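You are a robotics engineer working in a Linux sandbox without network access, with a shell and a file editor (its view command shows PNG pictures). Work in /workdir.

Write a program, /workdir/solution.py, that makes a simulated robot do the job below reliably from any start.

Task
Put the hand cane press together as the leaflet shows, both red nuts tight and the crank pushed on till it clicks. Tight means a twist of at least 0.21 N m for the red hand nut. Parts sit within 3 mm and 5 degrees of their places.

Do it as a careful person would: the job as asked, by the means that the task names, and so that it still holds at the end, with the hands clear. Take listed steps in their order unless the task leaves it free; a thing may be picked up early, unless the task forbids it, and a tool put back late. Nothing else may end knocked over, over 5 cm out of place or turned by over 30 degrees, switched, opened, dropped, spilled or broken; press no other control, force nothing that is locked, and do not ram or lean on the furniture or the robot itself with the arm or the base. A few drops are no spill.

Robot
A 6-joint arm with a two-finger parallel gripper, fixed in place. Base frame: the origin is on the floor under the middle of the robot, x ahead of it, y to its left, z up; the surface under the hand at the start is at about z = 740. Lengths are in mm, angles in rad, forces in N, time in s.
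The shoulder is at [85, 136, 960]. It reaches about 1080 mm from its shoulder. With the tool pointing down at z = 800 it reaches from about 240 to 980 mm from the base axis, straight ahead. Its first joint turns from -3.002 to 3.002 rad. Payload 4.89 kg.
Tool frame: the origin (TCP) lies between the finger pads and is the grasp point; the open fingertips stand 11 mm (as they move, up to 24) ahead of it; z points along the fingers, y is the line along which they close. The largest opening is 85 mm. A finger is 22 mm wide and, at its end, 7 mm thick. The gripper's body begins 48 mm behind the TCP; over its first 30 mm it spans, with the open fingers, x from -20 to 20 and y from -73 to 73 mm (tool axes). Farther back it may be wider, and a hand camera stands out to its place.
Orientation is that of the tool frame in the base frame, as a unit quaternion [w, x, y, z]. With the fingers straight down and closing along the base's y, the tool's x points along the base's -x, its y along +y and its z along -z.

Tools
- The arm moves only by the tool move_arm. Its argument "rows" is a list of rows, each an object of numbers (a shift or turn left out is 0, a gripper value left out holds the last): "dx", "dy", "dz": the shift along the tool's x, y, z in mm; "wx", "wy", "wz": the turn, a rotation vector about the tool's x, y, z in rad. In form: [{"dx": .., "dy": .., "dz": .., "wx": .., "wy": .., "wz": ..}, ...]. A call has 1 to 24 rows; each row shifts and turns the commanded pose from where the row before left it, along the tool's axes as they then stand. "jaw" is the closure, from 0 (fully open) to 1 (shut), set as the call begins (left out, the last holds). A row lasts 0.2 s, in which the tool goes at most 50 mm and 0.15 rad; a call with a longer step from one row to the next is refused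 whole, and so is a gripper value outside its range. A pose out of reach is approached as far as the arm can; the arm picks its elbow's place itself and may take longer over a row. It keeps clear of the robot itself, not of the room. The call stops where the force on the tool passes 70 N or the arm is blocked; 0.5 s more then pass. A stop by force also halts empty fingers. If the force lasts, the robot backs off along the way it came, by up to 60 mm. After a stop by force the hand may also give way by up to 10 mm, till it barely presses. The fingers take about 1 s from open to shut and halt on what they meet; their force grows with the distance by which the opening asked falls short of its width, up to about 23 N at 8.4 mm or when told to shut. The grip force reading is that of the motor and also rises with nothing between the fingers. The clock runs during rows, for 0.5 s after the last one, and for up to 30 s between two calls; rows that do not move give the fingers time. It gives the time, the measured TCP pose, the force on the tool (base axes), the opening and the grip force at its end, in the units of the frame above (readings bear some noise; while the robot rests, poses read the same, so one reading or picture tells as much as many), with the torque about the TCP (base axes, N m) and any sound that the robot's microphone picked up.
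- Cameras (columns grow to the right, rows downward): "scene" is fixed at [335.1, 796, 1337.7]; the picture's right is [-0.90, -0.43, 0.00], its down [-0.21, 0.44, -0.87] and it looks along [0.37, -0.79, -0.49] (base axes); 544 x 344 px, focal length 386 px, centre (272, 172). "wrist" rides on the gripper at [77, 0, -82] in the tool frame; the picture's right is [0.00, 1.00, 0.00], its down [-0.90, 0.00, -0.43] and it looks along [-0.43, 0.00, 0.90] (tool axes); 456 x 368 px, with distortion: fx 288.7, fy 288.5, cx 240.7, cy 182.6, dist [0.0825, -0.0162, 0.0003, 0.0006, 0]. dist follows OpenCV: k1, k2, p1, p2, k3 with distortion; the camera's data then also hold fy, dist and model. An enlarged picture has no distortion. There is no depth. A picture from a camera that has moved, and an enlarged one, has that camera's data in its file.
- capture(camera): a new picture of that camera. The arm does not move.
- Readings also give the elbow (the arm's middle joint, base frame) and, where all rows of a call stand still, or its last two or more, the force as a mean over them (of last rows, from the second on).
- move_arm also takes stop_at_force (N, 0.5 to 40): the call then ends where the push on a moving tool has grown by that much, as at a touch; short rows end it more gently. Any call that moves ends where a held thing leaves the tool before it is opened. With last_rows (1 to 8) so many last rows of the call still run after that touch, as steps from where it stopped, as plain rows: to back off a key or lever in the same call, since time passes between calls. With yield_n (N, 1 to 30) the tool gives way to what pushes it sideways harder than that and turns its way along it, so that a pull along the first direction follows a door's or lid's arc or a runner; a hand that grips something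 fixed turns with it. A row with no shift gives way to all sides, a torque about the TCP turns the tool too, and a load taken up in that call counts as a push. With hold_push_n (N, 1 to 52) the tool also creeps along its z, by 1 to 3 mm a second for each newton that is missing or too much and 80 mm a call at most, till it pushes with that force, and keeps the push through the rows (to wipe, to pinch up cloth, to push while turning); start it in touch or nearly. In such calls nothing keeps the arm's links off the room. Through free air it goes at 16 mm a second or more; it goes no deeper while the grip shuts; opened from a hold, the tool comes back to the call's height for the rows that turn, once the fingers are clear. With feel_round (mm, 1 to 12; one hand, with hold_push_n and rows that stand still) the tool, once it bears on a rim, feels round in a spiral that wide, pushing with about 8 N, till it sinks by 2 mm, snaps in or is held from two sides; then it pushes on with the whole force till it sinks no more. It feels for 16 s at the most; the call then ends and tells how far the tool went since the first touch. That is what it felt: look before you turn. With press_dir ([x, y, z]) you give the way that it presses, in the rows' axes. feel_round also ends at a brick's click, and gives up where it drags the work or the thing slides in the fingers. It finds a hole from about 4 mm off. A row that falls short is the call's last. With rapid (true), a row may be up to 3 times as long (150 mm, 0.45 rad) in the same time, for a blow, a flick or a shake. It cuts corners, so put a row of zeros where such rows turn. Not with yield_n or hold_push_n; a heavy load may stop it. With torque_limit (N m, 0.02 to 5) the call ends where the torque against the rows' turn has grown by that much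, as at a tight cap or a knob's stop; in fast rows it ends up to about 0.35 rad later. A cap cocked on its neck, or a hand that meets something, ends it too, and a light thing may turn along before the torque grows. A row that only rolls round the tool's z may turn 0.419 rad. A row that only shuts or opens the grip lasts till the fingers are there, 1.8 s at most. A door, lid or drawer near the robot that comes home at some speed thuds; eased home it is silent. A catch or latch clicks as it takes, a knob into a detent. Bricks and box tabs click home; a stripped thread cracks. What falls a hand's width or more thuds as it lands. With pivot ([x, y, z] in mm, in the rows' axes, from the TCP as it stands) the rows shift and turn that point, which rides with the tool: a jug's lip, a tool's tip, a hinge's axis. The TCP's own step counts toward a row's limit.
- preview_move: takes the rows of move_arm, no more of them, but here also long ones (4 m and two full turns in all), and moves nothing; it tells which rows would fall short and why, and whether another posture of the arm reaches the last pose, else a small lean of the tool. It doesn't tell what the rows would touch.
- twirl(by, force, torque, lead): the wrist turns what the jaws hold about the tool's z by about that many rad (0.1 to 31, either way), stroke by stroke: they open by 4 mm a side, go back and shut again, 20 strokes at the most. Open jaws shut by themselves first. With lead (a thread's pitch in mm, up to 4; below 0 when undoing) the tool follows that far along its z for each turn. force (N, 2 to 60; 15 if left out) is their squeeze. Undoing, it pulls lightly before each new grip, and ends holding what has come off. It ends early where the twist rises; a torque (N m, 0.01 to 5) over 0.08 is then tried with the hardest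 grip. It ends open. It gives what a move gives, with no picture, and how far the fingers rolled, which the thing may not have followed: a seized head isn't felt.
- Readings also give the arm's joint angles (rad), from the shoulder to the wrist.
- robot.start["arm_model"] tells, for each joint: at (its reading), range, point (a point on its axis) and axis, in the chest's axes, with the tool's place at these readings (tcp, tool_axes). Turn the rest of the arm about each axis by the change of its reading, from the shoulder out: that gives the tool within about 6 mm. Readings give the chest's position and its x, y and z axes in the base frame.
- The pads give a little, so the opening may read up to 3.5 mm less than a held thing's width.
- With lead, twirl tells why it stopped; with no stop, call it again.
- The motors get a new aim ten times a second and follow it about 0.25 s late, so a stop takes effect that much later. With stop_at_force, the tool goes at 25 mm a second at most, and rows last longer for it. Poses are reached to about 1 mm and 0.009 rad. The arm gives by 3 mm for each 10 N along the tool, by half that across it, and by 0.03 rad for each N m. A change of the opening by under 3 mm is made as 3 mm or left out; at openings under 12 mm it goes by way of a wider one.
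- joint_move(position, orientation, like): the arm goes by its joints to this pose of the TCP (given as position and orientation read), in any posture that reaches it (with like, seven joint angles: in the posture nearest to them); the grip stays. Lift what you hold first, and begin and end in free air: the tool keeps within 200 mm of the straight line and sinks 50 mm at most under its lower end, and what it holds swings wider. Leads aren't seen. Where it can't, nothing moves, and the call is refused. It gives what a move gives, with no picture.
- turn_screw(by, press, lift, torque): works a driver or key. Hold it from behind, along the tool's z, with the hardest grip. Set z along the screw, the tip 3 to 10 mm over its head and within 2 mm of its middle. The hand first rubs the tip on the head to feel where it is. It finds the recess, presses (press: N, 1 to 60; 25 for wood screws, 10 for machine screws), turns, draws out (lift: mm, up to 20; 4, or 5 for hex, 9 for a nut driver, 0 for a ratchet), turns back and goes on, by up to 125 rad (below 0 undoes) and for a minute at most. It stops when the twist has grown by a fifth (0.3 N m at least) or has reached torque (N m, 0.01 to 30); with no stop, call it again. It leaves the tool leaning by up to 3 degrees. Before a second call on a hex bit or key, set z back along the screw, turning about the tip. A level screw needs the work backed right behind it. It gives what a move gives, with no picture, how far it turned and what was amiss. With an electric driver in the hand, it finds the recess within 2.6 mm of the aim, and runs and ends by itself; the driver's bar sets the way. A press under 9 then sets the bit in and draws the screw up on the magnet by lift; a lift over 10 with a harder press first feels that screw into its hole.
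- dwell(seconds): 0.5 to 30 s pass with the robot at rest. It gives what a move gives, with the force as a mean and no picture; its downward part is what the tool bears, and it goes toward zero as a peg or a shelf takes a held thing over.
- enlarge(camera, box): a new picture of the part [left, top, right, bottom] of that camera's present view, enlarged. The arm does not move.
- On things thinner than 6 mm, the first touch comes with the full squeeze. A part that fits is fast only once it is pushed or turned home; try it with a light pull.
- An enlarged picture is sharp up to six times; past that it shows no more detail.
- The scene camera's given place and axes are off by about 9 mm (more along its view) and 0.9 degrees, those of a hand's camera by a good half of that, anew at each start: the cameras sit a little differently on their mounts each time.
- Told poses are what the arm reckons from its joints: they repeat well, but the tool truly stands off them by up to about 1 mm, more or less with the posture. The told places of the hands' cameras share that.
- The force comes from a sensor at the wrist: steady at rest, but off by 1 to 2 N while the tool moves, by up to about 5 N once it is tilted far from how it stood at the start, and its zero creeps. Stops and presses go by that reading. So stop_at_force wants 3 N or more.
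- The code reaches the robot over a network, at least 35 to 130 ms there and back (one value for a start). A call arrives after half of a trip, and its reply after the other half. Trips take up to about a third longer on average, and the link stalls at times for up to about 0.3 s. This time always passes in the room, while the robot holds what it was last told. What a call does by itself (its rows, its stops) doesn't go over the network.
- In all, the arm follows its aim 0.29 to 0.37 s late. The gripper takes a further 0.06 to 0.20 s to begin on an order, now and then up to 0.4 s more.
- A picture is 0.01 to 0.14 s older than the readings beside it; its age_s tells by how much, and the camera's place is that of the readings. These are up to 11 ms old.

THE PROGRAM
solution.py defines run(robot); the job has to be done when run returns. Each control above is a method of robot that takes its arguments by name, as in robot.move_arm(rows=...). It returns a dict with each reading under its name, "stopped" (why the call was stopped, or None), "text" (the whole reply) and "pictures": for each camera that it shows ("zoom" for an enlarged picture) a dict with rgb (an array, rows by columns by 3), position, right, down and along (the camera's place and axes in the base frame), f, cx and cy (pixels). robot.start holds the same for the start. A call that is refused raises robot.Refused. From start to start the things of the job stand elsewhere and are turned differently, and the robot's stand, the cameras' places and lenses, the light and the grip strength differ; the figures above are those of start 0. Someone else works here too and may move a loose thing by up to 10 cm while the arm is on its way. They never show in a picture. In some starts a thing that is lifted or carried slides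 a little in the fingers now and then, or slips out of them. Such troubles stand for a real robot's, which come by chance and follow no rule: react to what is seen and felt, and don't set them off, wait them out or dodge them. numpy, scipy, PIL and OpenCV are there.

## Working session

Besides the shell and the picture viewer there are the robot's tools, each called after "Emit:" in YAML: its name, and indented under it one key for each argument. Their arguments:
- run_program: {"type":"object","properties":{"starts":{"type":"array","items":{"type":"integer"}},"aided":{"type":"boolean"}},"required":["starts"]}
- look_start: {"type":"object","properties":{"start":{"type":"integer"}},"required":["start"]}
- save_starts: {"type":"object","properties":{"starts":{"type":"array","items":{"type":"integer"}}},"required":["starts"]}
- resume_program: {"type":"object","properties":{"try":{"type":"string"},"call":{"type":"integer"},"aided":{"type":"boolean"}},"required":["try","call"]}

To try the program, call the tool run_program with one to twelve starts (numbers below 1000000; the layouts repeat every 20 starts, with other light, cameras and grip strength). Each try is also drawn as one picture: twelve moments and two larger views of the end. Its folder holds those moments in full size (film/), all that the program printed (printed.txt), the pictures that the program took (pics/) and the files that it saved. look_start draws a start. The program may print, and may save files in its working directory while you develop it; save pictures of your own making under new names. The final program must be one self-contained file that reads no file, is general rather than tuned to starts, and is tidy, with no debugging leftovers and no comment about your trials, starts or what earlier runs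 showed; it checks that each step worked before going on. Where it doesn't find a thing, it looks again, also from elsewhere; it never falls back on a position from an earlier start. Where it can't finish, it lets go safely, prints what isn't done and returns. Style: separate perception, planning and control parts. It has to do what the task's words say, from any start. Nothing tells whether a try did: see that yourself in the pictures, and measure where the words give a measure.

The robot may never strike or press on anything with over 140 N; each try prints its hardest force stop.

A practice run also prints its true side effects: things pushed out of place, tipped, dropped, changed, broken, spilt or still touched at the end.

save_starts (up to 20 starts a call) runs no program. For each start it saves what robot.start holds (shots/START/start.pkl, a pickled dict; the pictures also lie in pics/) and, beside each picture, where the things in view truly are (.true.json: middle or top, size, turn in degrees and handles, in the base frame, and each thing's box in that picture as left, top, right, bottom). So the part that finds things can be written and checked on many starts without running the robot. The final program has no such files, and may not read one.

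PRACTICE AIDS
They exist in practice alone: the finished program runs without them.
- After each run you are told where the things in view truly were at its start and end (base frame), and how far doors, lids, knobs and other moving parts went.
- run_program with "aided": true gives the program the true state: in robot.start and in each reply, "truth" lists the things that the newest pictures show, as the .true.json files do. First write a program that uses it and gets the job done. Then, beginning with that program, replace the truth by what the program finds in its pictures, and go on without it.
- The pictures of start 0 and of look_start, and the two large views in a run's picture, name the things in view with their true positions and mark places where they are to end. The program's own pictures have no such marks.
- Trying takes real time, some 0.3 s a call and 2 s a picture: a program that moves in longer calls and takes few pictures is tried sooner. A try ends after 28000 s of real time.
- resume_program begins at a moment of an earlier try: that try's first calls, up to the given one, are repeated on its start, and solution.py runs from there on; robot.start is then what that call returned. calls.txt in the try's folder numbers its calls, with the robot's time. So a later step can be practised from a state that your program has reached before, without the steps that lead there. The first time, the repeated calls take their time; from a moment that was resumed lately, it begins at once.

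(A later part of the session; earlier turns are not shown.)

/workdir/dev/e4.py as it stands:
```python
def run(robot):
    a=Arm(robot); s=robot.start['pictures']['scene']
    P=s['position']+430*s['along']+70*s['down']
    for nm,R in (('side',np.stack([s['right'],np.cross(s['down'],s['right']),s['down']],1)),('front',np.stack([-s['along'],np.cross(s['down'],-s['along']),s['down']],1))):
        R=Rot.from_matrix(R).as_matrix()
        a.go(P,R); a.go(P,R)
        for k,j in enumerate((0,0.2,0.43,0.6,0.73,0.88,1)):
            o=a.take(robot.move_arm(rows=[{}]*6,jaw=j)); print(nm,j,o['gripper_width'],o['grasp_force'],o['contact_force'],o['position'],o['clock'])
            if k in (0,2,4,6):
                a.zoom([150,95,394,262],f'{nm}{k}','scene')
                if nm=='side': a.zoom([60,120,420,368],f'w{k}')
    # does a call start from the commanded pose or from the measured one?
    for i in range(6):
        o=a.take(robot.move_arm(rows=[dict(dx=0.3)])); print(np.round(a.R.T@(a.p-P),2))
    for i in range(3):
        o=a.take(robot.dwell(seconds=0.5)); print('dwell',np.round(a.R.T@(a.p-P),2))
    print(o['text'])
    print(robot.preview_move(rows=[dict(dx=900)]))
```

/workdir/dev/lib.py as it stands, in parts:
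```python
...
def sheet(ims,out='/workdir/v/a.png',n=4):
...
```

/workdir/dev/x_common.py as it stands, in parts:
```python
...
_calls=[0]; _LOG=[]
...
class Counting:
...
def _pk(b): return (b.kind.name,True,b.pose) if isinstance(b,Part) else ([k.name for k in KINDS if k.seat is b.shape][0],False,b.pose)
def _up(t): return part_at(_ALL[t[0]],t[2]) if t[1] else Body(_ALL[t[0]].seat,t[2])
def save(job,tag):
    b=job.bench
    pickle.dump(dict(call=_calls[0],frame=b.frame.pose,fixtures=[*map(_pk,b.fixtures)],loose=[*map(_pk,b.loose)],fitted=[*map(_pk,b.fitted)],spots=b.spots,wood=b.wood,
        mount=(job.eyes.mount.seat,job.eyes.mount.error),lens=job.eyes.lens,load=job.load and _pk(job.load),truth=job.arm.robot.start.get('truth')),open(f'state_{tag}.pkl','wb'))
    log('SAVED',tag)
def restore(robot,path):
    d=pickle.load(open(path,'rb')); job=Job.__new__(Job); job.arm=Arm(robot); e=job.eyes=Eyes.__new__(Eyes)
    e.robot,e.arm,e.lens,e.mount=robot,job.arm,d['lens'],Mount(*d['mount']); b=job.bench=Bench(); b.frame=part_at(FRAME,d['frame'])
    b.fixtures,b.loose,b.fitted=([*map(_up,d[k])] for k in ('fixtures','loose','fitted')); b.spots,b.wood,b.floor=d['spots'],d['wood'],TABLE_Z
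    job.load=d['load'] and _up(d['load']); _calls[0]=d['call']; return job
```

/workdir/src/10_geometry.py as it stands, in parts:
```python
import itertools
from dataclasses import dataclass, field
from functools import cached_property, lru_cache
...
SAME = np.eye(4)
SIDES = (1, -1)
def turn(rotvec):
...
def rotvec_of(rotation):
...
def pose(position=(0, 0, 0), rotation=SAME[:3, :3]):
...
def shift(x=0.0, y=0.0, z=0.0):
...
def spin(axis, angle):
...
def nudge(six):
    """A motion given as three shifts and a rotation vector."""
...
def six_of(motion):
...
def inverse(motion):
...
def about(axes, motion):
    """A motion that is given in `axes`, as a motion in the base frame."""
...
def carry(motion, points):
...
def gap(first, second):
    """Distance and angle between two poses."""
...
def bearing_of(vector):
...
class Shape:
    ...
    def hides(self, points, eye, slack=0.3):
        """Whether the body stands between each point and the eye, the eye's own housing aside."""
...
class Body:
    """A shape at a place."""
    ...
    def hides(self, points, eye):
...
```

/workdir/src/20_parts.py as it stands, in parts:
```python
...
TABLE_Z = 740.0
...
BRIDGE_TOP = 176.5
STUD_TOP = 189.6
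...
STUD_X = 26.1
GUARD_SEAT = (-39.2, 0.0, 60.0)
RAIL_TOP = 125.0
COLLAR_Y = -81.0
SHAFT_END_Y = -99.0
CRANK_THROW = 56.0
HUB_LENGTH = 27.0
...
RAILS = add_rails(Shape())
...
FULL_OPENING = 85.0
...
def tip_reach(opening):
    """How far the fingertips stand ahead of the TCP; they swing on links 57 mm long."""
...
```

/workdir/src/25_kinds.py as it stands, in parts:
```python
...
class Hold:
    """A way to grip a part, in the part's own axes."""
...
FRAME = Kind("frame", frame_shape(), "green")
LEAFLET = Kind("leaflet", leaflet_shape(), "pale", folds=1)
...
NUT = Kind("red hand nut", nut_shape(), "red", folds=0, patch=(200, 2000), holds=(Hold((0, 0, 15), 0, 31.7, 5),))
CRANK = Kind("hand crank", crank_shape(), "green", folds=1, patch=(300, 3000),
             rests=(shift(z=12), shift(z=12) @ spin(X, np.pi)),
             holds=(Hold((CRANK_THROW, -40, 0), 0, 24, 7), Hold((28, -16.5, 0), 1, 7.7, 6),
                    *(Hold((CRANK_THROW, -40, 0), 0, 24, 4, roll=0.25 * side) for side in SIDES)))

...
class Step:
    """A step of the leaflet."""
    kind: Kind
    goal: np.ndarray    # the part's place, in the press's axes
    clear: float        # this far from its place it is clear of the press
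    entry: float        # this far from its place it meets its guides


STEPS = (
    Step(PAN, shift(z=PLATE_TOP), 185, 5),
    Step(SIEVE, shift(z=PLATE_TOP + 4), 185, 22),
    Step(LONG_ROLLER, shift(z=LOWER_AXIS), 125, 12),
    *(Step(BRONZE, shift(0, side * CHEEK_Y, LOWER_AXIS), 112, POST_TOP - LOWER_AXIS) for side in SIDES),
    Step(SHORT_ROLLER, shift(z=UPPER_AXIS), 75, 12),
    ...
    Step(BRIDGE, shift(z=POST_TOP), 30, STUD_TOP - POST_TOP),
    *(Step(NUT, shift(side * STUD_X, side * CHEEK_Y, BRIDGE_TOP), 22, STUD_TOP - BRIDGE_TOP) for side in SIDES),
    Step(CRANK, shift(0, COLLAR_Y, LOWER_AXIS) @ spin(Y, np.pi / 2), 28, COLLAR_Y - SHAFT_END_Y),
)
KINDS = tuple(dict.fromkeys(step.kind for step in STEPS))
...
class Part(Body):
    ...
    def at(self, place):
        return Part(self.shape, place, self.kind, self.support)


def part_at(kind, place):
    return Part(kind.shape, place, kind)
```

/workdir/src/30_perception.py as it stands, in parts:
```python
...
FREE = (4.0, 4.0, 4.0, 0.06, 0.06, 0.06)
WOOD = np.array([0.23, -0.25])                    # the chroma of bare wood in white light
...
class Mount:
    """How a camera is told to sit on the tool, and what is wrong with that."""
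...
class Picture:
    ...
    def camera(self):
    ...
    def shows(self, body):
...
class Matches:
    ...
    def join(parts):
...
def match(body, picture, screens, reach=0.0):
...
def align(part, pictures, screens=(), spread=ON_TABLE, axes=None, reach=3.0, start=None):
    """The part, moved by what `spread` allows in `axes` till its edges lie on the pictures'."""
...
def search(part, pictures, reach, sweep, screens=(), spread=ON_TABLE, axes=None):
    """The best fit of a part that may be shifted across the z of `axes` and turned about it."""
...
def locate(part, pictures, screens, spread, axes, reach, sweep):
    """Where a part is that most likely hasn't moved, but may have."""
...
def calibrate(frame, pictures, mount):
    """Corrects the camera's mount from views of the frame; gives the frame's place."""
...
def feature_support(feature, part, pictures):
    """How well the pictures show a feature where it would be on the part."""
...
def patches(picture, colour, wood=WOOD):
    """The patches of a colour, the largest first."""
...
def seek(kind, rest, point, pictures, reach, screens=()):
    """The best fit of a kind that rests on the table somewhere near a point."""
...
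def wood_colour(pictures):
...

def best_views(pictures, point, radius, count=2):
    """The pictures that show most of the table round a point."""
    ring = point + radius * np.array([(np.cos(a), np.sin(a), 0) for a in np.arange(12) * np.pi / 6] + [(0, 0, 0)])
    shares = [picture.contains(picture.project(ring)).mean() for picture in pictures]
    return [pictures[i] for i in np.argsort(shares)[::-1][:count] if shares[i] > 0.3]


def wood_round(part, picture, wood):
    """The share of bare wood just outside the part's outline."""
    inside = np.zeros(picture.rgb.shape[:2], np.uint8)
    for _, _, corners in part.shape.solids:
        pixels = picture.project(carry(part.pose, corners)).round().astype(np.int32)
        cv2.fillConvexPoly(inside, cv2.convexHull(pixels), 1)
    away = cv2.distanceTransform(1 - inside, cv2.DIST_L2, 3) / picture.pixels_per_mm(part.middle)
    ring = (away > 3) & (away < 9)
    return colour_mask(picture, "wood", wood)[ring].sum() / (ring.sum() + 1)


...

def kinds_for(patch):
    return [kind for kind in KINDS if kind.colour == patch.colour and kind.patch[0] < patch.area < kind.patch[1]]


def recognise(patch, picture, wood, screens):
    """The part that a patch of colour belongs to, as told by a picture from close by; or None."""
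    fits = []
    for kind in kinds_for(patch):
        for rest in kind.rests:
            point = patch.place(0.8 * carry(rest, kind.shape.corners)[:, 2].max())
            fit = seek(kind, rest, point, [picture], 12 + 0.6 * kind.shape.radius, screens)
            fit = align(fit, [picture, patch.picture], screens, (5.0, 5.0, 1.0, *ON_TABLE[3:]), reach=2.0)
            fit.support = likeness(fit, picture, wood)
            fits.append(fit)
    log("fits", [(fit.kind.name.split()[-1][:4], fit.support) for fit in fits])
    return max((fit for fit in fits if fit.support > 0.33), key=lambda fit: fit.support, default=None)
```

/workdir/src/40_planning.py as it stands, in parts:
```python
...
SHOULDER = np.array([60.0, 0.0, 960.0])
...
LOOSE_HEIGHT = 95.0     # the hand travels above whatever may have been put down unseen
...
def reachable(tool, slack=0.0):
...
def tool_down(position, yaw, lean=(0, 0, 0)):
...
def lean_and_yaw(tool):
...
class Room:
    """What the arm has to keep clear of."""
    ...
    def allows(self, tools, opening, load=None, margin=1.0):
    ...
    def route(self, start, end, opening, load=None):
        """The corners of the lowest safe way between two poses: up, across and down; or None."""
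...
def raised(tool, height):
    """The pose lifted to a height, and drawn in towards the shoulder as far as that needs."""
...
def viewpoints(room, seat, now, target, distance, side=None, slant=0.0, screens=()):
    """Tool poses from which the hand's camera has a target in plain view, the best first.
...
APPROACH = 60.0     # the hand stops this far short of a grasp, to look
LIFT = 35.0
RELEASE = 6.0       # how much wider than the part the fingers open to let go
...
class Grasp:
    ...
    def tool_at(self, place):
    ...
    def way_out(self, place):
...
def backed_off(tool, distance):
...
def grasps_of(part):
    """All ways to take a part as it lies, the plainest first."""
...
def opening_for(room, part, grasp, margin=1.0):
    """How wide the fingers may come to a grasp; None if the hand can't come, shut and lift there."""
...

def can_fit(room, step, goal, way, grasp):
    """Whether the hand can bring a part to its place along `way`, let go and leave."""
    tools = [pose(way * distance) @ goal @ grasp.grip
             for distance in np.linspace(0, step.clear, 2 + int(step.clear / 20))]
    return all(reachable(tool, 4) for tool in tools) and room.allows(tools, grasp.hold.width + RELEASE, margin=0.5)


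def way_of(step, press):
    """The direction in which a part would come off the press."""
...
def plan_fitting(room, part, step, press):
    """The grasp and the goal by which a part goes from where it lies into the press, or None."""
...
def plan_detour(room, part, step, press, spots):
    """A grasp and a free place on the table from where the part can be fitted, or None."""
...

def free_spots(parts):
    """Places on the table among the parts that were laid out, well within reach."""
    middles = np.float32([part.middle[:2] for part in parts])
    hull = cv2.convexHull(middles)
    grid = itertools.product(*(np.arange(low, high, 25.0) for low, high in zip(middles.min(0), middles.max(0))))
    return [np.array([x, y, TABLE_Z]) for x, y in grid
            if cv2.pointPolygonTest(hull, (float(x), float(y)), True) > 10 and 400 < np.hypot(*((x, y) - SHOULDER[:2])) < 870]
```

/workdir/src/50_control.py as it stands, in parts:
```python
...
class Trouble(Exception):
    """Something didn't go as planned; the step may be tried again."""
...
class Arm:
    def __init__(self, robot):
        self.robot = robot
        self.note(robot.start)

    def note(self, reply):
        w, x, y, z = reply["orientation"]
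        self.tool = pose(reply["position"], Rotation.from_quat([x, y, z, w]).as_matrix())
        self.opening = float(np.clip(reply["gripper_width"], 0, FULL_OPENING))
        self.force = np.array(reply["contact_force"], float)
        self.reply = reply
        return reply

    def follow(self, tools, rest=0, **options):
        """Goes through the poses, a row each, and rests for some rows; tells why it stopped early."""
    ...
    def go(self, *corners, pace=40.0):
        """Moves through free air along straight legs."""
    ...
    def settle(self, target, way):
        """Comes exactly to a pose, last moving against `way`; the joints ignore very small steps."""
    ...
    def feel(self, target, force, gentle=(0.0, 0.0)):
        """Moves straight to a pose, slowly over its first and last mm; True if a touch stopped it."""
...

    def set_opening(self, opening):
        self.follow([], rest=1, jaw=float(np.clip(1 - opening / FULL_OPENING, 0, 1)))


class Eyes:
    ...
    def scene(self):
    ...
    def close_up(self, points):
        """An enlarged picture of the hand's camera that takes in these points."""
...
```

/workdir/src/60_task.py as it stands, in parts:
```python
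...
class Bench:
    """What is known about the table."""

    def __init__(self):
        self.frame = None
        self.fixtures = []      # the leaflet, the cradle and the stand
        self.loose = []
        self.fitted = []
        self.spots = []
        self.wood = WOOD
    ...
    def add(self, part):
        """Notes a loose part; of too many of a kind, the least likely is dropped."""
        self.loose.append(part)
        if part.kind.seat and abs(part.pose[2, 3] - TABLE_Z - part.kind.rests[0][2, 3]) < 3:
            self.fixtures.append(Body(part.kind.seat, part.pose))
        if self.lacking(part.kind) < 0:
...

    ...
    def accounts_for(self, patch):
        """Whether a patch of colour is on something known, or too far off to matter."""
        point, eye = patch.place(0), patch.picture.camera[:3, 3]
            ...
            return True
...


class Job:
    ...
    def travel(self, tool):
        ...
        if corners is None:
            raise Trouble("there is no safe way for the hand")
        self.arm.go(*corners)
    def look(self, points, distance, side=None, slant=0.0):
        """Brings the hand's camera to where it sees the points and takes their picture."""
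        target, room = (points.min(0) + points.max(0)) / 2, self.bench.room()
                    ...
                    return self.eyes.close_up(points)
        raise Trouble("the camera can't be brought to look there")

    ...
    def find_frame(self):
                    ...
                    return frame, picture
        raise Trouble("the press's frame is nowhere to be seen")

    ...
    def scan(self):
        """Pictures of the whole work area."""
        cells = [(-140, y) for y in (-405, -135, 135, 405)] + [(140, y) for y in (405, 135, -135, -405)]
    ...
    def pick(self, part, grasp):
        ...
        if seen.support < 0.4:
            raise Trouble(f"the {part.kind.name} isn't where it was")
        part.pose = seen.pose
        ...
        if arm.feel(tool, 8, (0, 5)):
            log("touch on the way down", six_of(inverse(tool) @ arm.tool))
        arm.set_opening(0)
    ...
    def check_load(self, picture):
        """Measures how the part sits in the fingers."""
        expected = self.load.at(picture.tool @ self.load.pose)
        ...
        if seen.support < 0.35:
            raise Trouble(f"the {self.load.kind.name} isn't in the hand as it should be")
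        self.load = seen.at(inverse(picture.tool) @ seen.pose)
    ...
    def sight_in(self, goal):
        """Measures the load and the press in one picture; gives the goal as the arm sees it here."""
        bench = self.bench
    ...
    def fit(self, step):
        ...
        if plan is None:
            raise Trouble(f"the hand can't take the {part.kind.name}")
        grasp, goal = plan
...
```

View /workdir/v/a.png

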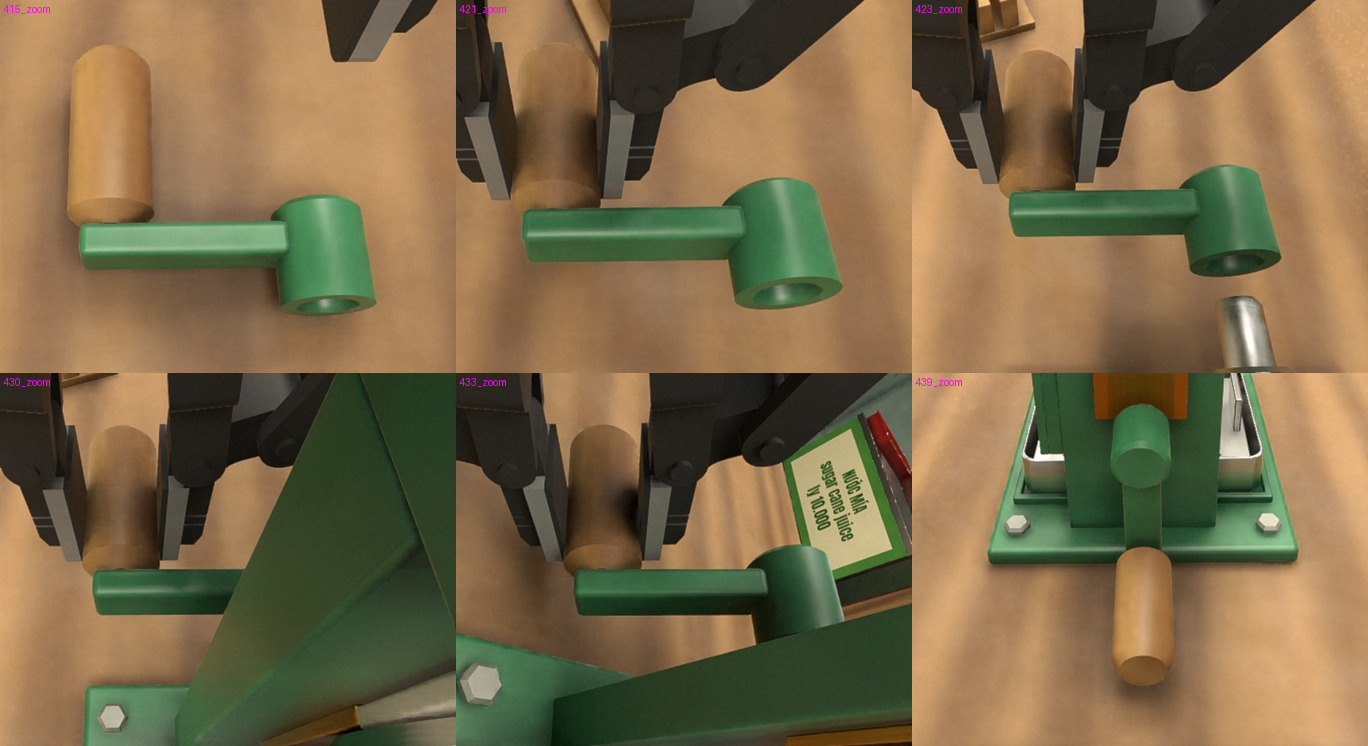

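```bash
cd /workdir && rm src/60_task.py && cat > src/60_scout.py <<'EOF'


# ======================================================================================
# FINDING THINGS.  What is known about the table, and where to look to know more.
# ======================================================================================

TALLEST = 290.0                 # nothing on the table is taken to be higher, till it has been looked over
WORK_AREA = (380.0, 560.0)      # how far from the press parts are looked for, in its x and y


def log(*words):
    pass


def square(centre, half):
    return np.array([(centre[0] + a * half, centre[1] + b * half, centre[2]) for a in SIDES for b in SIDES])


def surroundings(body, margin):
    corners = carry(body.pose, body.shape.corners)
    return np.vstack([corners + margin * way for way in (X, -X, Y, -Y)])


class Bench:
    """What is known about the table."""

    def __init__(self):
        self.frame = None
        self.fixtures = []      # the leaflet, the cradle and the stand
        self.loose = []
        self.fitted = []
        self.spots = []         # where a part may be put down
        self.wood = WOOD
        self.floor = TABLE_Z + TALLEST

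    def bodies(self, but=None):
        return [body for body in (self.frame, *self.fixtures, *self.fitted, *self.loose) if body and body is not but]

    def screens(self, but=None):
        return [body for body in self.bodies(but) if isinstance(body, Part)]

    def room(self, but=None):
        return Room(self.bodies(but), self.floor)

    def add(self, part):
        """Notes a loose part; of too many of a kind, the least likely is dropped."""
        self.loose.append(part)
        if part.kind.seat and abs(part.pose[2, 3] - TABLE_Z - part.kind.rests[0][2, 3]) < 3:
            self.fixtures.append(Body(part.kind.seat, part.pose))
        if self.lacking(part.kind) < 0:
            self.loose.remove(min(self.loose_of(part.kind), key=lambda other: other.support))

    def loose_of(self, kind):
        return [part for part in self.loose if part.kind is kind]

    def lacking(self, kind):
        return sum(step.kind is kind for step in STEPS) - sum(part.kind is kind for part in self.loose + self.fitted)

    def missing(self):
        return [kind for kind in KINDS if self.lacking(kind)]

    def accounts_for(self, patch):
        """Whether a patch of colour is on something known, or too far off to matter."""
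        point, eye = patch.place(0), patch.picture.camera[:3, 3]
        if (np.abs(carry(inverse(self.frame.pose), point)[:2]) > WORK_AREA).any():
            return True
        rays = np.vstack([point, square(point, 7)])
        return any(body.hides(rays, eye).any() for body in (*self.screens(), *patch.picture.screens))


class Pilot:
    """Takes the hand about the table, clear of all that is known."""

    def __init__(self, robot):
        self.arm = Arm(robot)
        self.eyes = Eyes(robot, self.arm)
        self.bench = Bench()

    def travel(self, tool, load=None):
        corners = self.bench.room().route(self.arm.tool, tool, self.arm.opening, load)
        if corners is None:
            raise Trouble("there is no safe way for the hand")
        self.arm.go(*corners)

    def rise(self, by):
        self.arm.go(raised(self.arm.tool, self.arm.tool[2, 3] + by), pace=15)

    def look(self, points, distance, side=None, slant=0.0):
        """Brings the hand's camera to where it sees the points and takes their picture."""
        target, room = (points.min(0) + points.max(0)) / 2, self.bench.room()
        for further in (0, 50, 100, 200):
            for tool in viewpoints(room, self.eyes.mount.seat, self.arm.tool, target, distance + further,
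                                   side, slant, self.bench.screens()):
                corners = room.route(self.arm.tool, tool, self.arm.opening)
                if corners:
                    self.arm.go(*corners)
                    self.arm.set_opening(FULL_OPENING)
                    return self.eyes.close_up(points)
        raise Trouble("the camera can't be brought to look there")

    def views(self, shots):
        """The pictures of those shots, given as the arguments of `look`, that can be taken."""
        for shot in shots:
            with suppress(Trouble):
                yield self.look(*shot)


class Scout:
    """Finds the press, the leaflet and the parts, and keeps track of them."""

    def __init__(self, pilot):
        self.pilot, self.bench = pilot, pilot.bench

    def survey(self):
        bench, mount = self.bench, self.pilot.eyes.mount
        frame, first = self.find_frame()
        views = [first, *self.look_round(frame, 380, ((1.7, 0.3), (0.5, 0.45), (-0.5, 0.45), (-1.7, 0.3)))]
        frame = calibrate(frame, views, mount)
        bench.frame = max((frame.at(frame.pose @ twin) for twin in FRAME.twins),
                          key=lambda frame: feature_support(RAILS, frame, views))
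        pictures = list(self.scan())
        bench.wood = wood_colour(pictures)
        bench.fixtures.append(self.find_leaflet(pictures))
        bench.floor = TABLE_Z + LOOSE_HEIGHT
        views += self.look_round(frame, 240, ((-2.1, 0.0), (-1.0, 0.1), (0.0, 0.0), (1.0, 0.1), (2.1, 0.0)))
        bench.frame = calibrate(bench.frame, views, mount)
        log("frame", bench.frame.pose[:3, 3], np.degrees(bearing_of(bench.frame.pose[:3, 0])), bench.frame.support,
            six_of(mount.error) * (1, 1, 1, 1e3, 1e3, 1e3))
        self.find_parts(pictures, KINDS)
        self.hunt()
        bench.spots = free_spots([bench.frame, *bench.loose])
        bench.floor = TABLE_Z

    def find_frame(self):
        """Looks where the fixed camera shows much green, and failing that all round."""
        places = [patch.place(50) for patch in patches(self.pilot.eyes.scene(), "green") if patch.area > 5000]
        places = [place for place in places if np.linalg.norm(place - SHOULDER) < 1100]
        places += [carry(spin(Z, angle), (700, 0, TABLE_Z)) for angle in (0, 0.45, -0.45, 0.9, -0.9, 1.35, -1.35)]
        for picture in self.pilot.views((square(place, 200), 450) for place in places):
            for patch in patches(picture, "green")[:2]:
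                if patch.area > 5000:
                    closer = self.pilot.look(square(patch.place(50), 140), 400)
                    frame = seek(FRAME, SAME, patch.place(50), [closer], 60)
                    if frame.support > 0.45:
                        return frame, closer
        raise Trouble("the press's frame is nowhere to be seen")

    def look_round(self, frame, distance, views):
        back = bearing_of(SHOULDER - frame.middle)
        return list(self.pilot.views((surroundings(frame, 15), distance, back + side, slant) for side, slant in views))

    def scan(self, side=None):
        """Pictures of the whole work area."""
        cells = [(-140, y) for y in (-405, -135, 135, 405)] + [(140, y) for y in (405, 135, -135, -405)]
        return self.pilot.views((square(carry(self.bench.frame.pose, (x, y, 20)), 150), 480, side) for x, y in cells)

    def find_leaflet(self, pictures):
        bench = self.bench
        sheets = sorted((patch for picture in pictures for patch in patches(picture, "pale", bench.wood)
                         if patch.area > 17000 and not bench.accounts_for(patch)), key=lambda patch: -patch.area)
        for side, patch in itertools.product((None, bearing_of(SHOULDER - bench.frame.middle)), sheets[:3]):
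            views = [*self.pilot.views([(square(patch.place(60), 300), 600, side)]),
                     *dict.fromkeys(sheet.picture for sheet in sheets[:3])]
            leaflet = seek(LEAFLET, SAME, patch.place(60), views, 230, [bench.frame])
            log("leaflet", leaflet.middle, leaflet.support)
            if leaflet.support > 0.5:
                return leaflet
        raise Trouble("the leaflet, which the arm has to keep clear of, is nowhere to be seen")

    def find_parts(self, pictures, kinds):
        """Takes a closer look at each patch of colour that may be a part of these kinds."""
        bench = self.bench
        leads = [patch for picture in pictures for colour in dict.fromkeys(kind.colour for kind in kinds)
                 for patch in patches(picture, colour, bench.wood) if patch.on_wood > 0.55 and kinds_for(patch, kinds)]
        tried = []
        for patch in sorted(leads, key=lambda patch: -patch.area):
            place = patch.place(30)
            if not bench.accounts_for(patch) and all(np.linalg.norm(place - old) > 15 for old in tried):
                tried.append(place)
                size = max(kind.shape.radius for kind in kinds_for(patch, kinds))
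                for picture in self.pilot.views([(square(place, 30 + size), 350)]):
                    part = recognise(patch, kinds, picture, bench.wood, bench.screens())
                    log("lead", patch.colour, round(patch.area), place, part and part.kind.name)
                    if part:
                        bench.add(part)

    def hunt(self, near=None):
        """Looks for the parts that are missing: near a place, round the press, and then everywhere."""
        bench = self.bench
        back = bearing_of(SHOULDER - bench.frame.middle)
        ring = [carry(bench.frame.pose @ spin(Z, angle), (150, 0, 20)) for angle in np.arange(6) * np.pi / 3]
        shots = [(square(near, 170), 450, side) for side in (None, back + 2, back - 2) if near is not None]
        shots += [(square(place, 110), 380, bearing_of(place - bench.frame.middle)) for place in ring]
        pictures = itertools.chain(self.pilot.views(shots), self.scan(back + 2), self.scan(back - 2))
        while bench.missing() and (picture := next(pictures, None)):
            log("hunt", [kind.name for kind in bench.missing()])
            self.find_parts([picture], bench.missing())

    def check_on(self, place):
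        """Makes sure that the parts round a place lie where they were last seen, and no others."""
        bench = self.bench
        picture = self.pilot.look(square(place, 125), 380)
        for part in [part for part in bench.loose if picture.shows(part) > 0.8]:
            screens = bench.screens(but=part)
            if len(match(part, picture, screens).points) > 0.6 * len(match(part, picture, ()).points):
                seen = align(part, [picture], screens)
                if seen.support < 0.33:
                    log("gone", part.kind.name, seen.support)
                    bench.loose.remove(part)
                    self.hunt(part.middle)
                    return False
        return True
EOF
cat > src/70_fitter.py <<'EOF'


# ======================================================================================
# THE JOB.  Each part is found, taken, put in and checked, in the leaflet's order.
# ======================================================================================

ATTEMPTS = 6
IN_GRIP = (3.0, 2.0, 0.5, 0.02, 0.02, 0.06)     # a held part's spread: it may slide along the pads
PRESS_SPREAD = (0.7, 0.7, 0.7, 0.001, 0.001, 0.003)
IN_PLACE = (1.5, 1.5, 1.0, 0.015, 0.015, 0.02)
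TOLERANCE = 3.0, np.radians(5)
TOUCH = 8.0             # N
NUT_TORQUE = 0.33       # N m, well over the 0.21 that the task asks for
THREAD_PITCH = 1.0


class Fitter:
    def __init__(self, robot):
        self.pilot = Pilot(robot)
        self.scout = Scout(self.pilot)
        self.arm, self.eyes, self.bench = self.pilot.arm, self.pilot.eyes, self.pilot.bench
        self.load = None        # the part in the hand, placed in the tool's axes
        self.grasp = None
        self.origin = None      # where it was taken from

    def complete(self, step):
        """Does a step of the leaflet, starting afresh when something goes wrong."""
        for attempt in range(ATTEMPTS):
            try:
                return self.fit(step)
            except Trouble as trouble:
                log("TROUBLE", trouble)
                self.empty_hand()
                if attempt == ATTEMPTS - 1:
                    raise

    def fit(self, step):
        log("==", step.kind.name)
        part, grasp, goal = self.prepare(step)
        self.pick(part, grasp)
        self.insert(step, goal)
        if step.kind is CRANK:
            self.fasten_crank(step)
            goal = self.bench.frame.pose @ step.goal
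        elif step.kind is NUT:
            self.tighten_nut(goal)
        else:
            self.let_go()
            self.pilot.rise(max(60, step.clear - 20))
        self.inspect(part_at(step.kind, goal))

    # ---- taking parts and putting them down

    def prepare(self, step):
        """The part for a step, lying so that it can be fitted, with its grasp and its goal."""
        bench, press = self.bench, self.bench.frame.pose
        for _ in range(ATTEMPTS):
            if not bench.loose_of(step.kind):
                self.scout.hunt(self.arm.tool[:3, 3] * (1, 1, 0) + TABLE_Z * Z)
            parts = bench.loose_of(step.kind)
            if not parts:
                raise Trouble(f"the {step.kind.name} is nowhere to be seen")
            plans = [(part, *plan) for part in parts if (plan := plan_fitting(bench.room(but=part), part, step, press))]
            plan = min(plans, key=lambda plan: plan[1].cost, default=None)
            if self.scout.check_on((plan or parts)[0].middle):
                if plan:
                    return plan
                self.restage(parts[0], step)
        raise Trouble(f"the {step.kind.name} can't be brought to hand")

    def restage(self, part, step):
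        """Puts a part where the hand can take it the way that its step needs."""
        plan = plan_detour(self.bench.room(but=part), part, step, self.bench.frame.pose, self.bench.spots)
        if plan is None:
            raise Trouble(f"the hand can't take the {part.kind.name}")
        grasp, place = plan
        log("detour to", place[:3, 3])
        if self.scout.check_on(place[:3, 3]):
            self.pick(part, grasp)
            self.put_down(place)

    def pick(self, part, grasp):
        arm, bench = self.arm, self.bench
        opening = opening_for(bench.room(but=part), part, grasp)
        log("grasp", grasp.hold, round(grasp.cost, 2), opening)
        above = backed_off(grasp.tool_at(part.pose), APPROACH)
        if not bench.room().allows([shift(z=up) @ above for up in (0, 30, 60, 90)], FULL_OPENING, margin=5):
            arm.set_opening(opening)
        self.pilot.travel(above)
        seen = search(part, [self.eyes.close_up(surroundings(part, 15))], 6, 0.06, bench.screens(but=part))
        log("seen", seen.support, six_of(inverse(part.pose) @ seen.pose))
        if seen.support < 0.4:
            bench.loose.remove(part)
            raise Trouble(f"the {part.kind.name} isn't where it was")
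        part.pose = seen.pose
        self.close_on(part, grasp, opening)
        bench.loose.remove(part)
        self.grasp, self.origin = grasp, part.pose @ spin(Y, grasp.hold.rock)
        self.load = part.at(inverse(arm.tool) @ self.origin)
        arm.go(pose(LIFT * grasp.way_out(part.pose)) @ arm.tool, pace=10)
        log("lifted", arm.force, arm.reply["moment"])
        self.check_load(self.eyes.close_up(surroundings(self.held(), 15)))

    def close_on(self, part, grasp, opening):
        arm, tool = self.arm, grasp.tool_at(part.pose)
        arm.set_opening(opening)
        arm.go(backed_off(tool, APPROACH - 12))
        if arm.feel(tool, TOUCH, (0, 5)) and gap(arm.tool, tool)[0] > 2.5:
            log("touch on the way down", six_of(inverse(tool) @ arm.tool))
            arm.go(backed_off(tool, APPROACH), pace=10)
            raise Trouble(f"the fingers met something at the {part.kind.name}")
        arm.set_opening(0)
        log("gripped", arm.opening, six_of(inverse(tool) @ arm.tool), arm.force, arm.reply["grasp_force"])
        if not arm.holds(grasp.hold.width):
            arm.set_opening(opening)
            arm.go(backed_off(tool, APPROACH), pace=10)
            raise Trouble(f"the fingers didn't shut on the {part.kind.name}")

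    def held(self):
        return self.load.at(self.arm.tool @ self.load.pose)

    def check_load(self, picture):
        """Measures how the part sits in the fingers."""
        expected = self.load.at(picture.tool @ self.load.pose)
        pads = picture.tool @ shift(z=tip_reach(self.arm.opening) - 6) @ spin(X, np.pi / 2)
        seen = locate(expected, [picture], self.bench.screens(), IN_GRIP, pads, 10, 0.2)
        log("load", seen.support, six_of(about(inverse(pads @ spin(X, -np.pi / 2)), seen.pose @ inverse(expected.pose))))
        if seen.support < 0.35:
            raise Trouble(f"the {self.load.kind.name} isn't in the hand as it should be")
        self.load = seen.at(inverse(picture.tool) @ seen.pose)

    def let_go(self, spare=RELEASE):
        part, self.load = self.held(), None
        self.arm.set_opening(self.grasp.hold.width + spare)
        return part

    def put_down(self, place):
        arm, way = self.arm, turn(self.grasp.hold.rock * place[:3, 1]) @ Z

        def tool_for(distance):
            return pose(way * distance) @ place @ inverse(self.load.pose)

        self.pilot.travel(tool_for(LIFT), self.load)
        self.check_load(self.eyes.close_up(surroundings(self.held(), 15)))
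        arm.settle(tool_for(LIFT - 8), way)
        arm.feel(tool_for(-8), TOUCH, (0, 14))
        log("down", six_of(inverse(place) @ self.held().pose))
        self.bench.loose.append(self.let_go().at(place @ spin(Y, -self.grasp.hold.rock)))
        arm.go(backed_off(arm.tool, APPROACH), pace=10)

    def empty_hand(self):
        """Puts back what the hand still holds."""
        self.arm.rest()
        if self.load and self.arm.holds(self.grasp.hold.width):
            self.put_down(self.origin)
        elif self.load:
            log("LOST", self.load.kind.name, self.arm.tool[:3, 3])
            self.load = None

    # ---- putting parts in

    def sight_in(self, goal):
        """Measures the load and the press in one picture; gives the goal as the arm sees it here."""
        bench, round_load = self.bench, surroundings(self.held(), 25)
        picture = self.eyes.close_up(np.vstack([round_load, round_load - 30 * Z]))
        self.check_load(picture)
        screens = [*bench.screens(but=bench.frame), self.held()]
        frame = align(bench.frame, [picture], screens, PRESS_SPREAD, pose(self.held().middle), 1.5)
        log("press", frame.support, six_of(inverse(bench.frame.pose) @ frame.pose))
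        return frame.pose @ inverse(bench.frame.pose) @ goal

    def insert(self, step, goal):
        """Slides the load along its guides till it bears on its seat."""
        arm, way = self.arm, way_of(step, self.bench.frame.pose)

        def tool_for(distance):
            return pose(way * distance) @ place @ inverse(self.load.pose)

        def left():
            return (self.held().pose[:3, 3] - place[:3, 3]) @ way

        place = goal
        self.pilot.travel(tool_for(step.clear), self.load)
        for attempt in range(3):
            place = self.sight_in(goal)
            if not can_fit(self.bench.room(), step, place, way, replace(self.grasp, grip=inverse(self.load.pose)), -1.5):
                raise Trouble(f"the {step.kind.name} has slid too far in the fingers")
            arm.settle(tool_for(step.clear), way)
            if step.clear - step.entry > 30 and not arm.feel(tool_for(step.entry + 10), TOUCH):
                place = self.sight_in(goal)
            if left() < step.entry + 31:
                arm.settle(tool_for(step.entry + 4), way)
                log("settled", six_of(inverse(place) @ self.held().pose), arm.force)
                arm.feel(tool_for(-7), TOUCH, (10, 12))
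                log("in", six_of(inverse(place) @ self.held().pose), arm.force)
                if attempt and left() > step.short:
                    arm.feel_round(-way)
                    arm.feel(pose(-way * (left() + 7)) @ arm.tool, 2 * TOUCH, (0, 12))
                    log("felt in", six_of(inverse(place) @ self.held().pose), arm.force)
                if left() < step.short:
                    return
            arm.go(pose(way * (step.clear - left())) @ arm.tool, pace=8)
        raise Trouble(f"the {step.kind.name} doesn't go in")

    def inspect(self, part):
        """Checks by eye that a part sits in its place; if not, it counts as loose again."""
        bench, outline = self.bench, surroundings(part, 15)
        back = bearing_of(SHOULDER - part.middle)
        self.arm.set_opening(FULL_OPENING)
        pictures = [self.eyes.close_up(outline)]
        seen = align(part, pictures, bench.screens(), IN_PLACE)
        log("placed", seen.support, six_of(inverse(part.pose) @ seen.pose))
        if seen.support < 0.45 or not part.near(seen, *np.multiply(TOLERANCE, 0.7)):
            pictures += self.pilot.views((outline, 260, back + side, 0.3) for side in (0.9, -0.9))
            seen = locate(part, pictures, bench.screens(), FREE, None, 12, 0.15)
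            log("placed again", seen.support, six_of(inverse(part.pose) @ seen.pose))
            if seen.support < 0.35 or not part.near(seen, *TOLERANCE):
                bench.loose += [seen] if seen.support > 0.35 else []
                raise Trouble(f"the {part.kind.name} doesn't sit in its place")
        bench.fitted.append(part)

    # ---- the nuts and the crank

    def tighten_nut(self, goal):
        """Screws down the nut that sits on its stud, till the twist has been felt twice running."""
        arm = self.arm
        height = (self.let_go(14).pose[2, 3] - goal[2, 3]).clip(0, None)
        tight = 0
        for _ in range(9):
            upright = tool_down(goal[:3, 3] + (max(height, 4.5) + 10 + tip_reach(NUT.holds[0].width)) * Z,
                                lean_and_yaw(arm.tool)[1])
            arm.go(upright, pace=10)
            arm.settle(upright, Z)
            rolled, reached = arm.twirl(NUT_TORQUE, THREAD_PITCH)
            log("twirl", rolled, reached, arm.tool[2, 3] - upright[2, 3])
            height -= rolled / (2 * np.pi) * THREAD_PITCH
            tight = tight + 1 if reached else 0
            if tight == 2:
                break
        self.pilot.rise(60)
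        if tight < 2:
            raise Trouble("a red hand nut doesn't get tight")

    def fasten_crank(self, step):
        """Lets the crank down till it hangs, pushes it on till it clicks, and sets it straight."""
        arm, bench = self.arm, self.bench
        crank = part_at(CRANK, bench.frame.pose @ step.goal)
        clicked = arm.heard_click
        arm.follow(plan_swing(bench.room(), arm.tool, self.held(), crank), rest=2)
        self.let_go(10)
        arm.go(backed_off(arm.tool, APPROACH), pace=10)
        bench.loose.append(crank)
        log("clicked", clicked)
        if not clicked:
            self.push_hub(crank)
        self.set_crank(crank)
        bench.loose.remove(crank)

    def push_hub(self, crank):
        arm, way = self.arm, crank.pose[:3, 1]
        touch = plan_push(self.bench.room(but=crank), crank, arm.tool)
        if touch is None:
            raise Trouble("the hand can't get at the crank's hub")
        arm.set_opening(0)
        self.pilot.travel(pose(-25 * way) @ touch)
        arm.heard_click = False
        for force in (15, 28, 40, 52):
            if force > 40:
                arm.press(way, force)
            else:
                arm.feel(pose((5 + force / 3) * way) @ touch, force, (0, 25))
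            log("push", force, six_of(inverse(crank.pose) @ arm.tool @ inverse(touch) @ crank.pose), arm.force)
            if arm.heard_click:
                break
        arm.go(pose(-25 * way) @ touch, pace=10)
        if not arm.heard_click:
            raise Trouble("the crank doesn't click")

    def set_crank(self, crank):
        """Rocks the crank to plumb, and so eases its roller back to the middle of its play."""
        arm, bench = self.arm, self.bench
        room = bench.room(but=crank)
        grasp, opening = next(((grasp, opening) for grasp in grasps_of(crank)
                               if (opening := opening_for(room, crank, grasp, 3))), (None, None))
        if grasp:
            tool = grasp.tool_at(crank.pose)
            self.pilot.travel(backed_off(tool, APPROACH))
            arm.set_opening(FULL_OPENING)
            picture = self.eyes.close_up(surroundings(crank, 25))
            axes = crank.pose @ spin(X, np.pi / 2)
            seen = search(crank, [picture], 0, 0.5, bench.screens(but=crank), (0.3, 0.3, 2, 0.005, 0.005, 0.3), axes)
            offset = six_of(inverse(crank.pose) @ seen.pose)
            log("crank hangs", seen.support, offset)
            self.close_on(seen, grasp, opening)
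            shares = np.linspace(0, 1, 21)[1:]
            arm.follow([grasp.tool_at(crank.pose @ nudge((1 - share) * offset) @ spin(Y, 0.2 * np.sin(2 * np.pi * share)))
                        for share in shares], rest=2)
            log("rocked", six_of(inverse(crank.pose) @ arm.tool @ inverse(grasp.grip)), arm.force)
            arm.set_opening(opening)
            arm.go(backed_off(tool, APPROACH), pace=10)


def run(robot):
    fitter, done = Fitter(robot), 0
    try:
        fitter.scout.survey()
        for step in STEPS:
            fitter.complete(step)
            done += 1
    except (Trouble, robot.Refused) as trouble:
        print(f"Stopped because {trouble}. Not fitted: {', '.join(step.kind.name for step in STEPS[done:])}.")
    else:
        print("The press is together: both nuts are tight and the crank has clicked on.")
    with suppress(Trouble, robot.Refused):
        fitter.pilot.rise(100)
EOF
python3 - <<'EOF'
def sub(f,a,b,n=1):
    s=open(f).read(); assert a in s,(f,a[:50]); open(f,'w').write(s.replace(a,b,n))
sub('src/10_geometry.py','from dataclasses import dataclass, field','from contextlib import suppress\nfrom dataclasses import dataclass, field, replace')
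sub('src/20_parts.py','GUARD_SEAT = (-39.2,','GUARD_SEAT = (-39.8,')
K='src/25_kinds.py'
sub(K,'''    entry: float        # this far from its place it meets its guides
''','''    entry: float        # this far from its place it meets its guides
    short: float = 2.3  # sliding it in gets it at least this near to its place
''')
sub(K,'22, STUD_TOP - BRIDGE_TOP) for','22, STUD_TOP - BRIDGE_TOP, 9.5) for')
sub(K,'28, COLLAR_Y - SHAFT_END_Y)','28, COLLAR_Y - SHAFT_END_Y, 9)')
sub(K,'''roll=0.25 * side) for side in SIDES)))''','''roll=0.25 * side) for side in SIDES),
                    Hold((CRANK_THROW, -58, 0), 2, 24, 6)))''')
sub(K,'''        return Part(self.shape, place, self.kind, self.support)
''','''        return Part(self.shape, place, self.kind, self.support)

    def near(self, other, distance, angle):
        return np.linalg.norm(self.middle - other.middle) < distance and gap(self.pose, other.pose)[1] < angle
''')
P='src/30_perception.py'
s=open(P).read(); a=s.index('def best_views'); b=s.index('def wood_round'); open(P,'w').write(s[:a]+s[b:])
sub(P,'''def kinds_for(patch):
    return [kind for kind in KINDS if''','''def kinds_for(patch, kinds):
    return [kind for kind in kinds if''')
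sub(P,'def recognise(patch, picture, wood, screens):','def recognise(patch, kinds, picture, wood, screens):')
sub(P,'for kind in kinds_for(patch):','for kind in kinds_for(patch, kinds):')
L='src/40_planning.py'
sub(L,'def can_fit(room, step, goal, way, grasp):','def can_fit(room, step, goal, way, grasp, margin=0.5):')
sub(L,'''    return all(reachable(tool, 4) for tool in tools) and room.allows(tools, grasp.hold.width + RELEASE, margin=0.5)''','''    return all(reachable(tool, 4 * margin) for tool in tools) and room.allows(tools, grasp.hold.width + RELEASE, margin=margin)''')
sub(L,'def free_spots(','''def plan_swing(room, tool, held, hanging):
    """Tool poses that turn the held crank about its shaft towards hanging, as far as there is room."""
    side = np.sign(rotvec_of(hanging.pose[:3, :3].T @ held.pose[:3, :3])[1])
    tools = (about(hanging.pose, spin(Y, -side * angle)) @ tool for angle in np.arange(0.05, 0.81, 0.05))
    return list(itertools.takewhile(
        lambda tool: room.allows([tool, backed_off(tool, APPROACH)], held.kind.holds[0].width + 10, margin=3), tools))


def plan_push(room, crank, now):
    """The pose in which the edge of the shut fingertips touches the middle of the crank's hub."""
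    way = crank.pose[:3, 1]
    for slope, side in itertools.product((0.8, 0.6, 1.0, 0.4, 0.25), SIDES):
        along = np.sin(slope) * way - np.cos(slope) * Z
        leading = np.cos(slope) * way + np.sin(slope) * Z
        tool = pose(carry(crank.pose, (0, -HUB_LENGTH, 0)) - tip_reach(0) * along - 10.5 * leading,
                    np.stack([-side * leading, np.cross(along, -side * leading), along], 1))
        tools = [pose(way * distance) @ tool for distance in (-25, -10, 5)]
        if room.allows(tools, 0, margin=5) and room.route(now, tools[0], 0):
            return tool
    return None


def free_spots(''')
C='src/50_control.py'
sub(C,'''        self.robot = robot
        self.note(robot.start)
''','''        self.robot = robot
        self.heard_click = False    # since the fingers last shut or opened
        self.note(robot.start)
''')
sub(C,'''        self.reply = reply
''','''        self.reply = reply
        sounds = " ".join(line for line in reply.get("text", "").splitlines() if line.startswith("heard"))
        self.heard_click |= "snap" in sounds or "click" in sounds
''')
sub(C,'''    def set_opening(self, opening):
        self.follow([], rest=1, jaw=float(np.clip(1 - opening / FULL_OPENING, 0, 1)))
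''','''    def press(self, way, force, **options):
        """Pushes along a direction with a force, for a few seconds."""
        self.follow([], rest=12, hold_push_n=force, press_dir=(way @ self.tool[:3, :3]).tolist(), **options)

    def feel_round(self, way):
        self.press(way, 10, feel_round=3)

    def twirl(self, torque, pitch):
        """Screws down what is between the fingers; gives the turn and whether the torque was reached."""
        reply = self.note(self.robot.twirl(by=31, force=15, torque=torque, lead=pitch))
        return reply["fingers rolled"], "rose to the torque" in (reply["stopped"] or "")

    def rest(self):
        self.note(self.robot.dwell(seconds=1.5))

    def set_opening(self, opening):
        if opening < FULL_OPENING or self.opening < FULL_OPENING - 2:
            self.follow([], rest=1, jaw=float(np.clip(1 - opening / FULL_OPENING, 0, 1)))
        self.heard_click = False

    def holds(self, width):
        """Whether the shut fingers are on something of this width."""
        return max(1.8, width - 3.5) < self.opening < width + 4
''')
X='dev/x_common.py'
s=open(X).read(); a=s.index('def save(job'); s=s[:a]+'''def save(job,tag):
    b=job.bench
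    pickle.dump(dict(call=_calls[0],frame=b.frame.pose,fixtures=[*map(_pk,b.fixtures)],loose=[*map(_pk,b.loose)],fitted=[*map(_pk,b.fitted)],spots=b.spots,wood=b.wood,
        mount=(job.eyes.mount.seat,job.eyes.mount.error),lens=job.eyes.lens,load=job.load and _pk(job.load)),open(f'state_{tag}.pkl','wb'))
    log('SAVED',tag)
def restore(robot,path):
    d=pickle.load(open(path,'rb')); old=Eyes.__init__
    def init(e,r,arm): e.robot,e.arm,e.lens,e.mount=r,arm,d['lens'],Mount(*d['mount'])
    Eyes.__init__=init; job=Fitter(robot); Eyes.__init__=old; b=job.bench; b.frame=part_at(FRAME,d['frame'])
    b.fixtures,b.loose,b.fitted=([*map(_up,d[k])] for k in ('fixtures','loose','fitted')); b.spots,b.wood,b.floor=d['spots'],d['wood'],TABLE_Z
    for p in b.loose: p.support=0.7
    job.load=d['load'] and _up(d['load']); _calls[0]=d['call']; return job
_run=run; _complete=Fitter.complete
def _c(self,step):
    save(self,len(self.bench.fitted)); t=time.process_time(); _complete(self,step); log('cpu',round(time.process_time()-t))
Fitter.complete=_c
def run(robot): _run(Counting(robot))
def go_on(robot,path):
    job=restore(Counting(robot),path)
    for step in STEPS[len(job.bench.fitted):]: job.complete(step)
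    job.pilot.rise(100)
'''
open(X,'w').write(s)
EOF
cat > dev/x_c.py <<'EOF'
_tn=Fitter.tighten_nut
def _t(self,goal):
    _tn(self,goal)
    if len(self.bench.fitted)<11: return
    arm=self.arm; arm.go(shift(z=-60)@arm.tool); arm.set_opening(0); t0=arm.tool
    for i in range(14):
        r=arm.note(arm.robot.move_arm(rows=[{'wz':0.02},{},{}])); m=[arm.robot.dwell(seconds=0.5)['moment'][2] for _ in range(2)]
        log('twist',np.degrees(six_of(inverse(t0)@arm.tool)[5]),r['moment'][2],m)
    arm.set_opening(46); arm.go(shift(z=60)@arm.tool); arm.set_opening(0); log('empty',arm.opening)
Fitter.tighten_nut=_t
_fc=Fitter.fasten_crank
def run(robot): go_on(robot,'/workdir/runs/013_start7/state_10.pkl')
EOF
dev/build.sh dev/x_common.py dev/x_c.py
```

```text
(no output)
```

Emit:
resume_program:
  try: "013_start7"
  call: 326

```text
start 7: the program ran to its end; ended at 1399 s after 198 calls; force stops 0; side effects: none; picture: runs/016_start7/film.png
truly, at the start (base frame, mm): juice pan middle [721.0, 181.0, 753.0], turned -92.0 degrees; juice sieve middle [869.0, 277.0, 758.0], turned -174.0 degrees; long-shaft roller middle [491.0, 216.0, 780.0], turned -155.0 degrees; short-shaft roller middle [562.0, 262.0, 780.0], turned -155.0 degrees; bronze bearing middle [609.0, 105.0, 765.0], turned -126.0 degrees; nylon bearing middle [610.0, -150.0, 760.0], turned 146.0 degrees; bronze bearing middle [532.0, -151.0, 765.0], turned 5.0 degrees; nylon bearing middle [464.0, -142.0, 760.0], turned 27.0 degrees; top bridge middle [583.0, -301.0, 752.0], turned 135.0 degrees; feed guard middle [742.0, -344.0, 789.0], turned -69.0 degrees; red hand nut middle [478.0, 27.0, 750.0], turned -94.0 degrees; red hand nut middle [491.0, -70.0, 750.0], turned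 174.0 degrees; hand crank middle [732.0, -212.0, 752.0], turned -136.0 degrees; roller cradle middle [527.0, 238.0, 760.0], turned -65.0 degrees
truly, at the end (base frame, mm): juice pan middle [640.0, -6.0, 763.0], turned -89.0 degrees; juice sieve middle [640.0, -6.0, 772.0], turned -91.0 degrees; long-shaft roller middle [641.0, -11.0, 817.0], turned 0.0 degrees; short-shaft roller middle [640.0, 1.0, 867.0], turned -180.0 degrees; nylon bearing middle [640.0, 57.0, 888.0], turned 90.0 degrees; bronze bearing middle [640.0, -67.0, 843.0], turned 90.0 degrees; nylon bearing middle [640.0, -67.0, 888.0], turned 90.0 degrees; top bridge middle [639.0, -5.0, 920.0], turned 90.0 degrees; feed guard middle [601.0, -5.0, 843.0], turned -90.0 degrees; red hand nut middle [666.0, 57.0, 926.0], turned -69.0 degrees; red hand nut middle [614.0, -67.0, 926.0], turned 177.0 degrees; hand crank middle [640.0, -125.0, 789.0], turned 180.0 degrees; guard stand middle [742.0, -344.0, 753.0], turned -69.0 degrees; cane press leaflet middle [914.0, -89.0, 873.0], turned -88.0 degrees; roller cradle middle [527.0, 238.0, 760.0], turned -65.0 degrees
```

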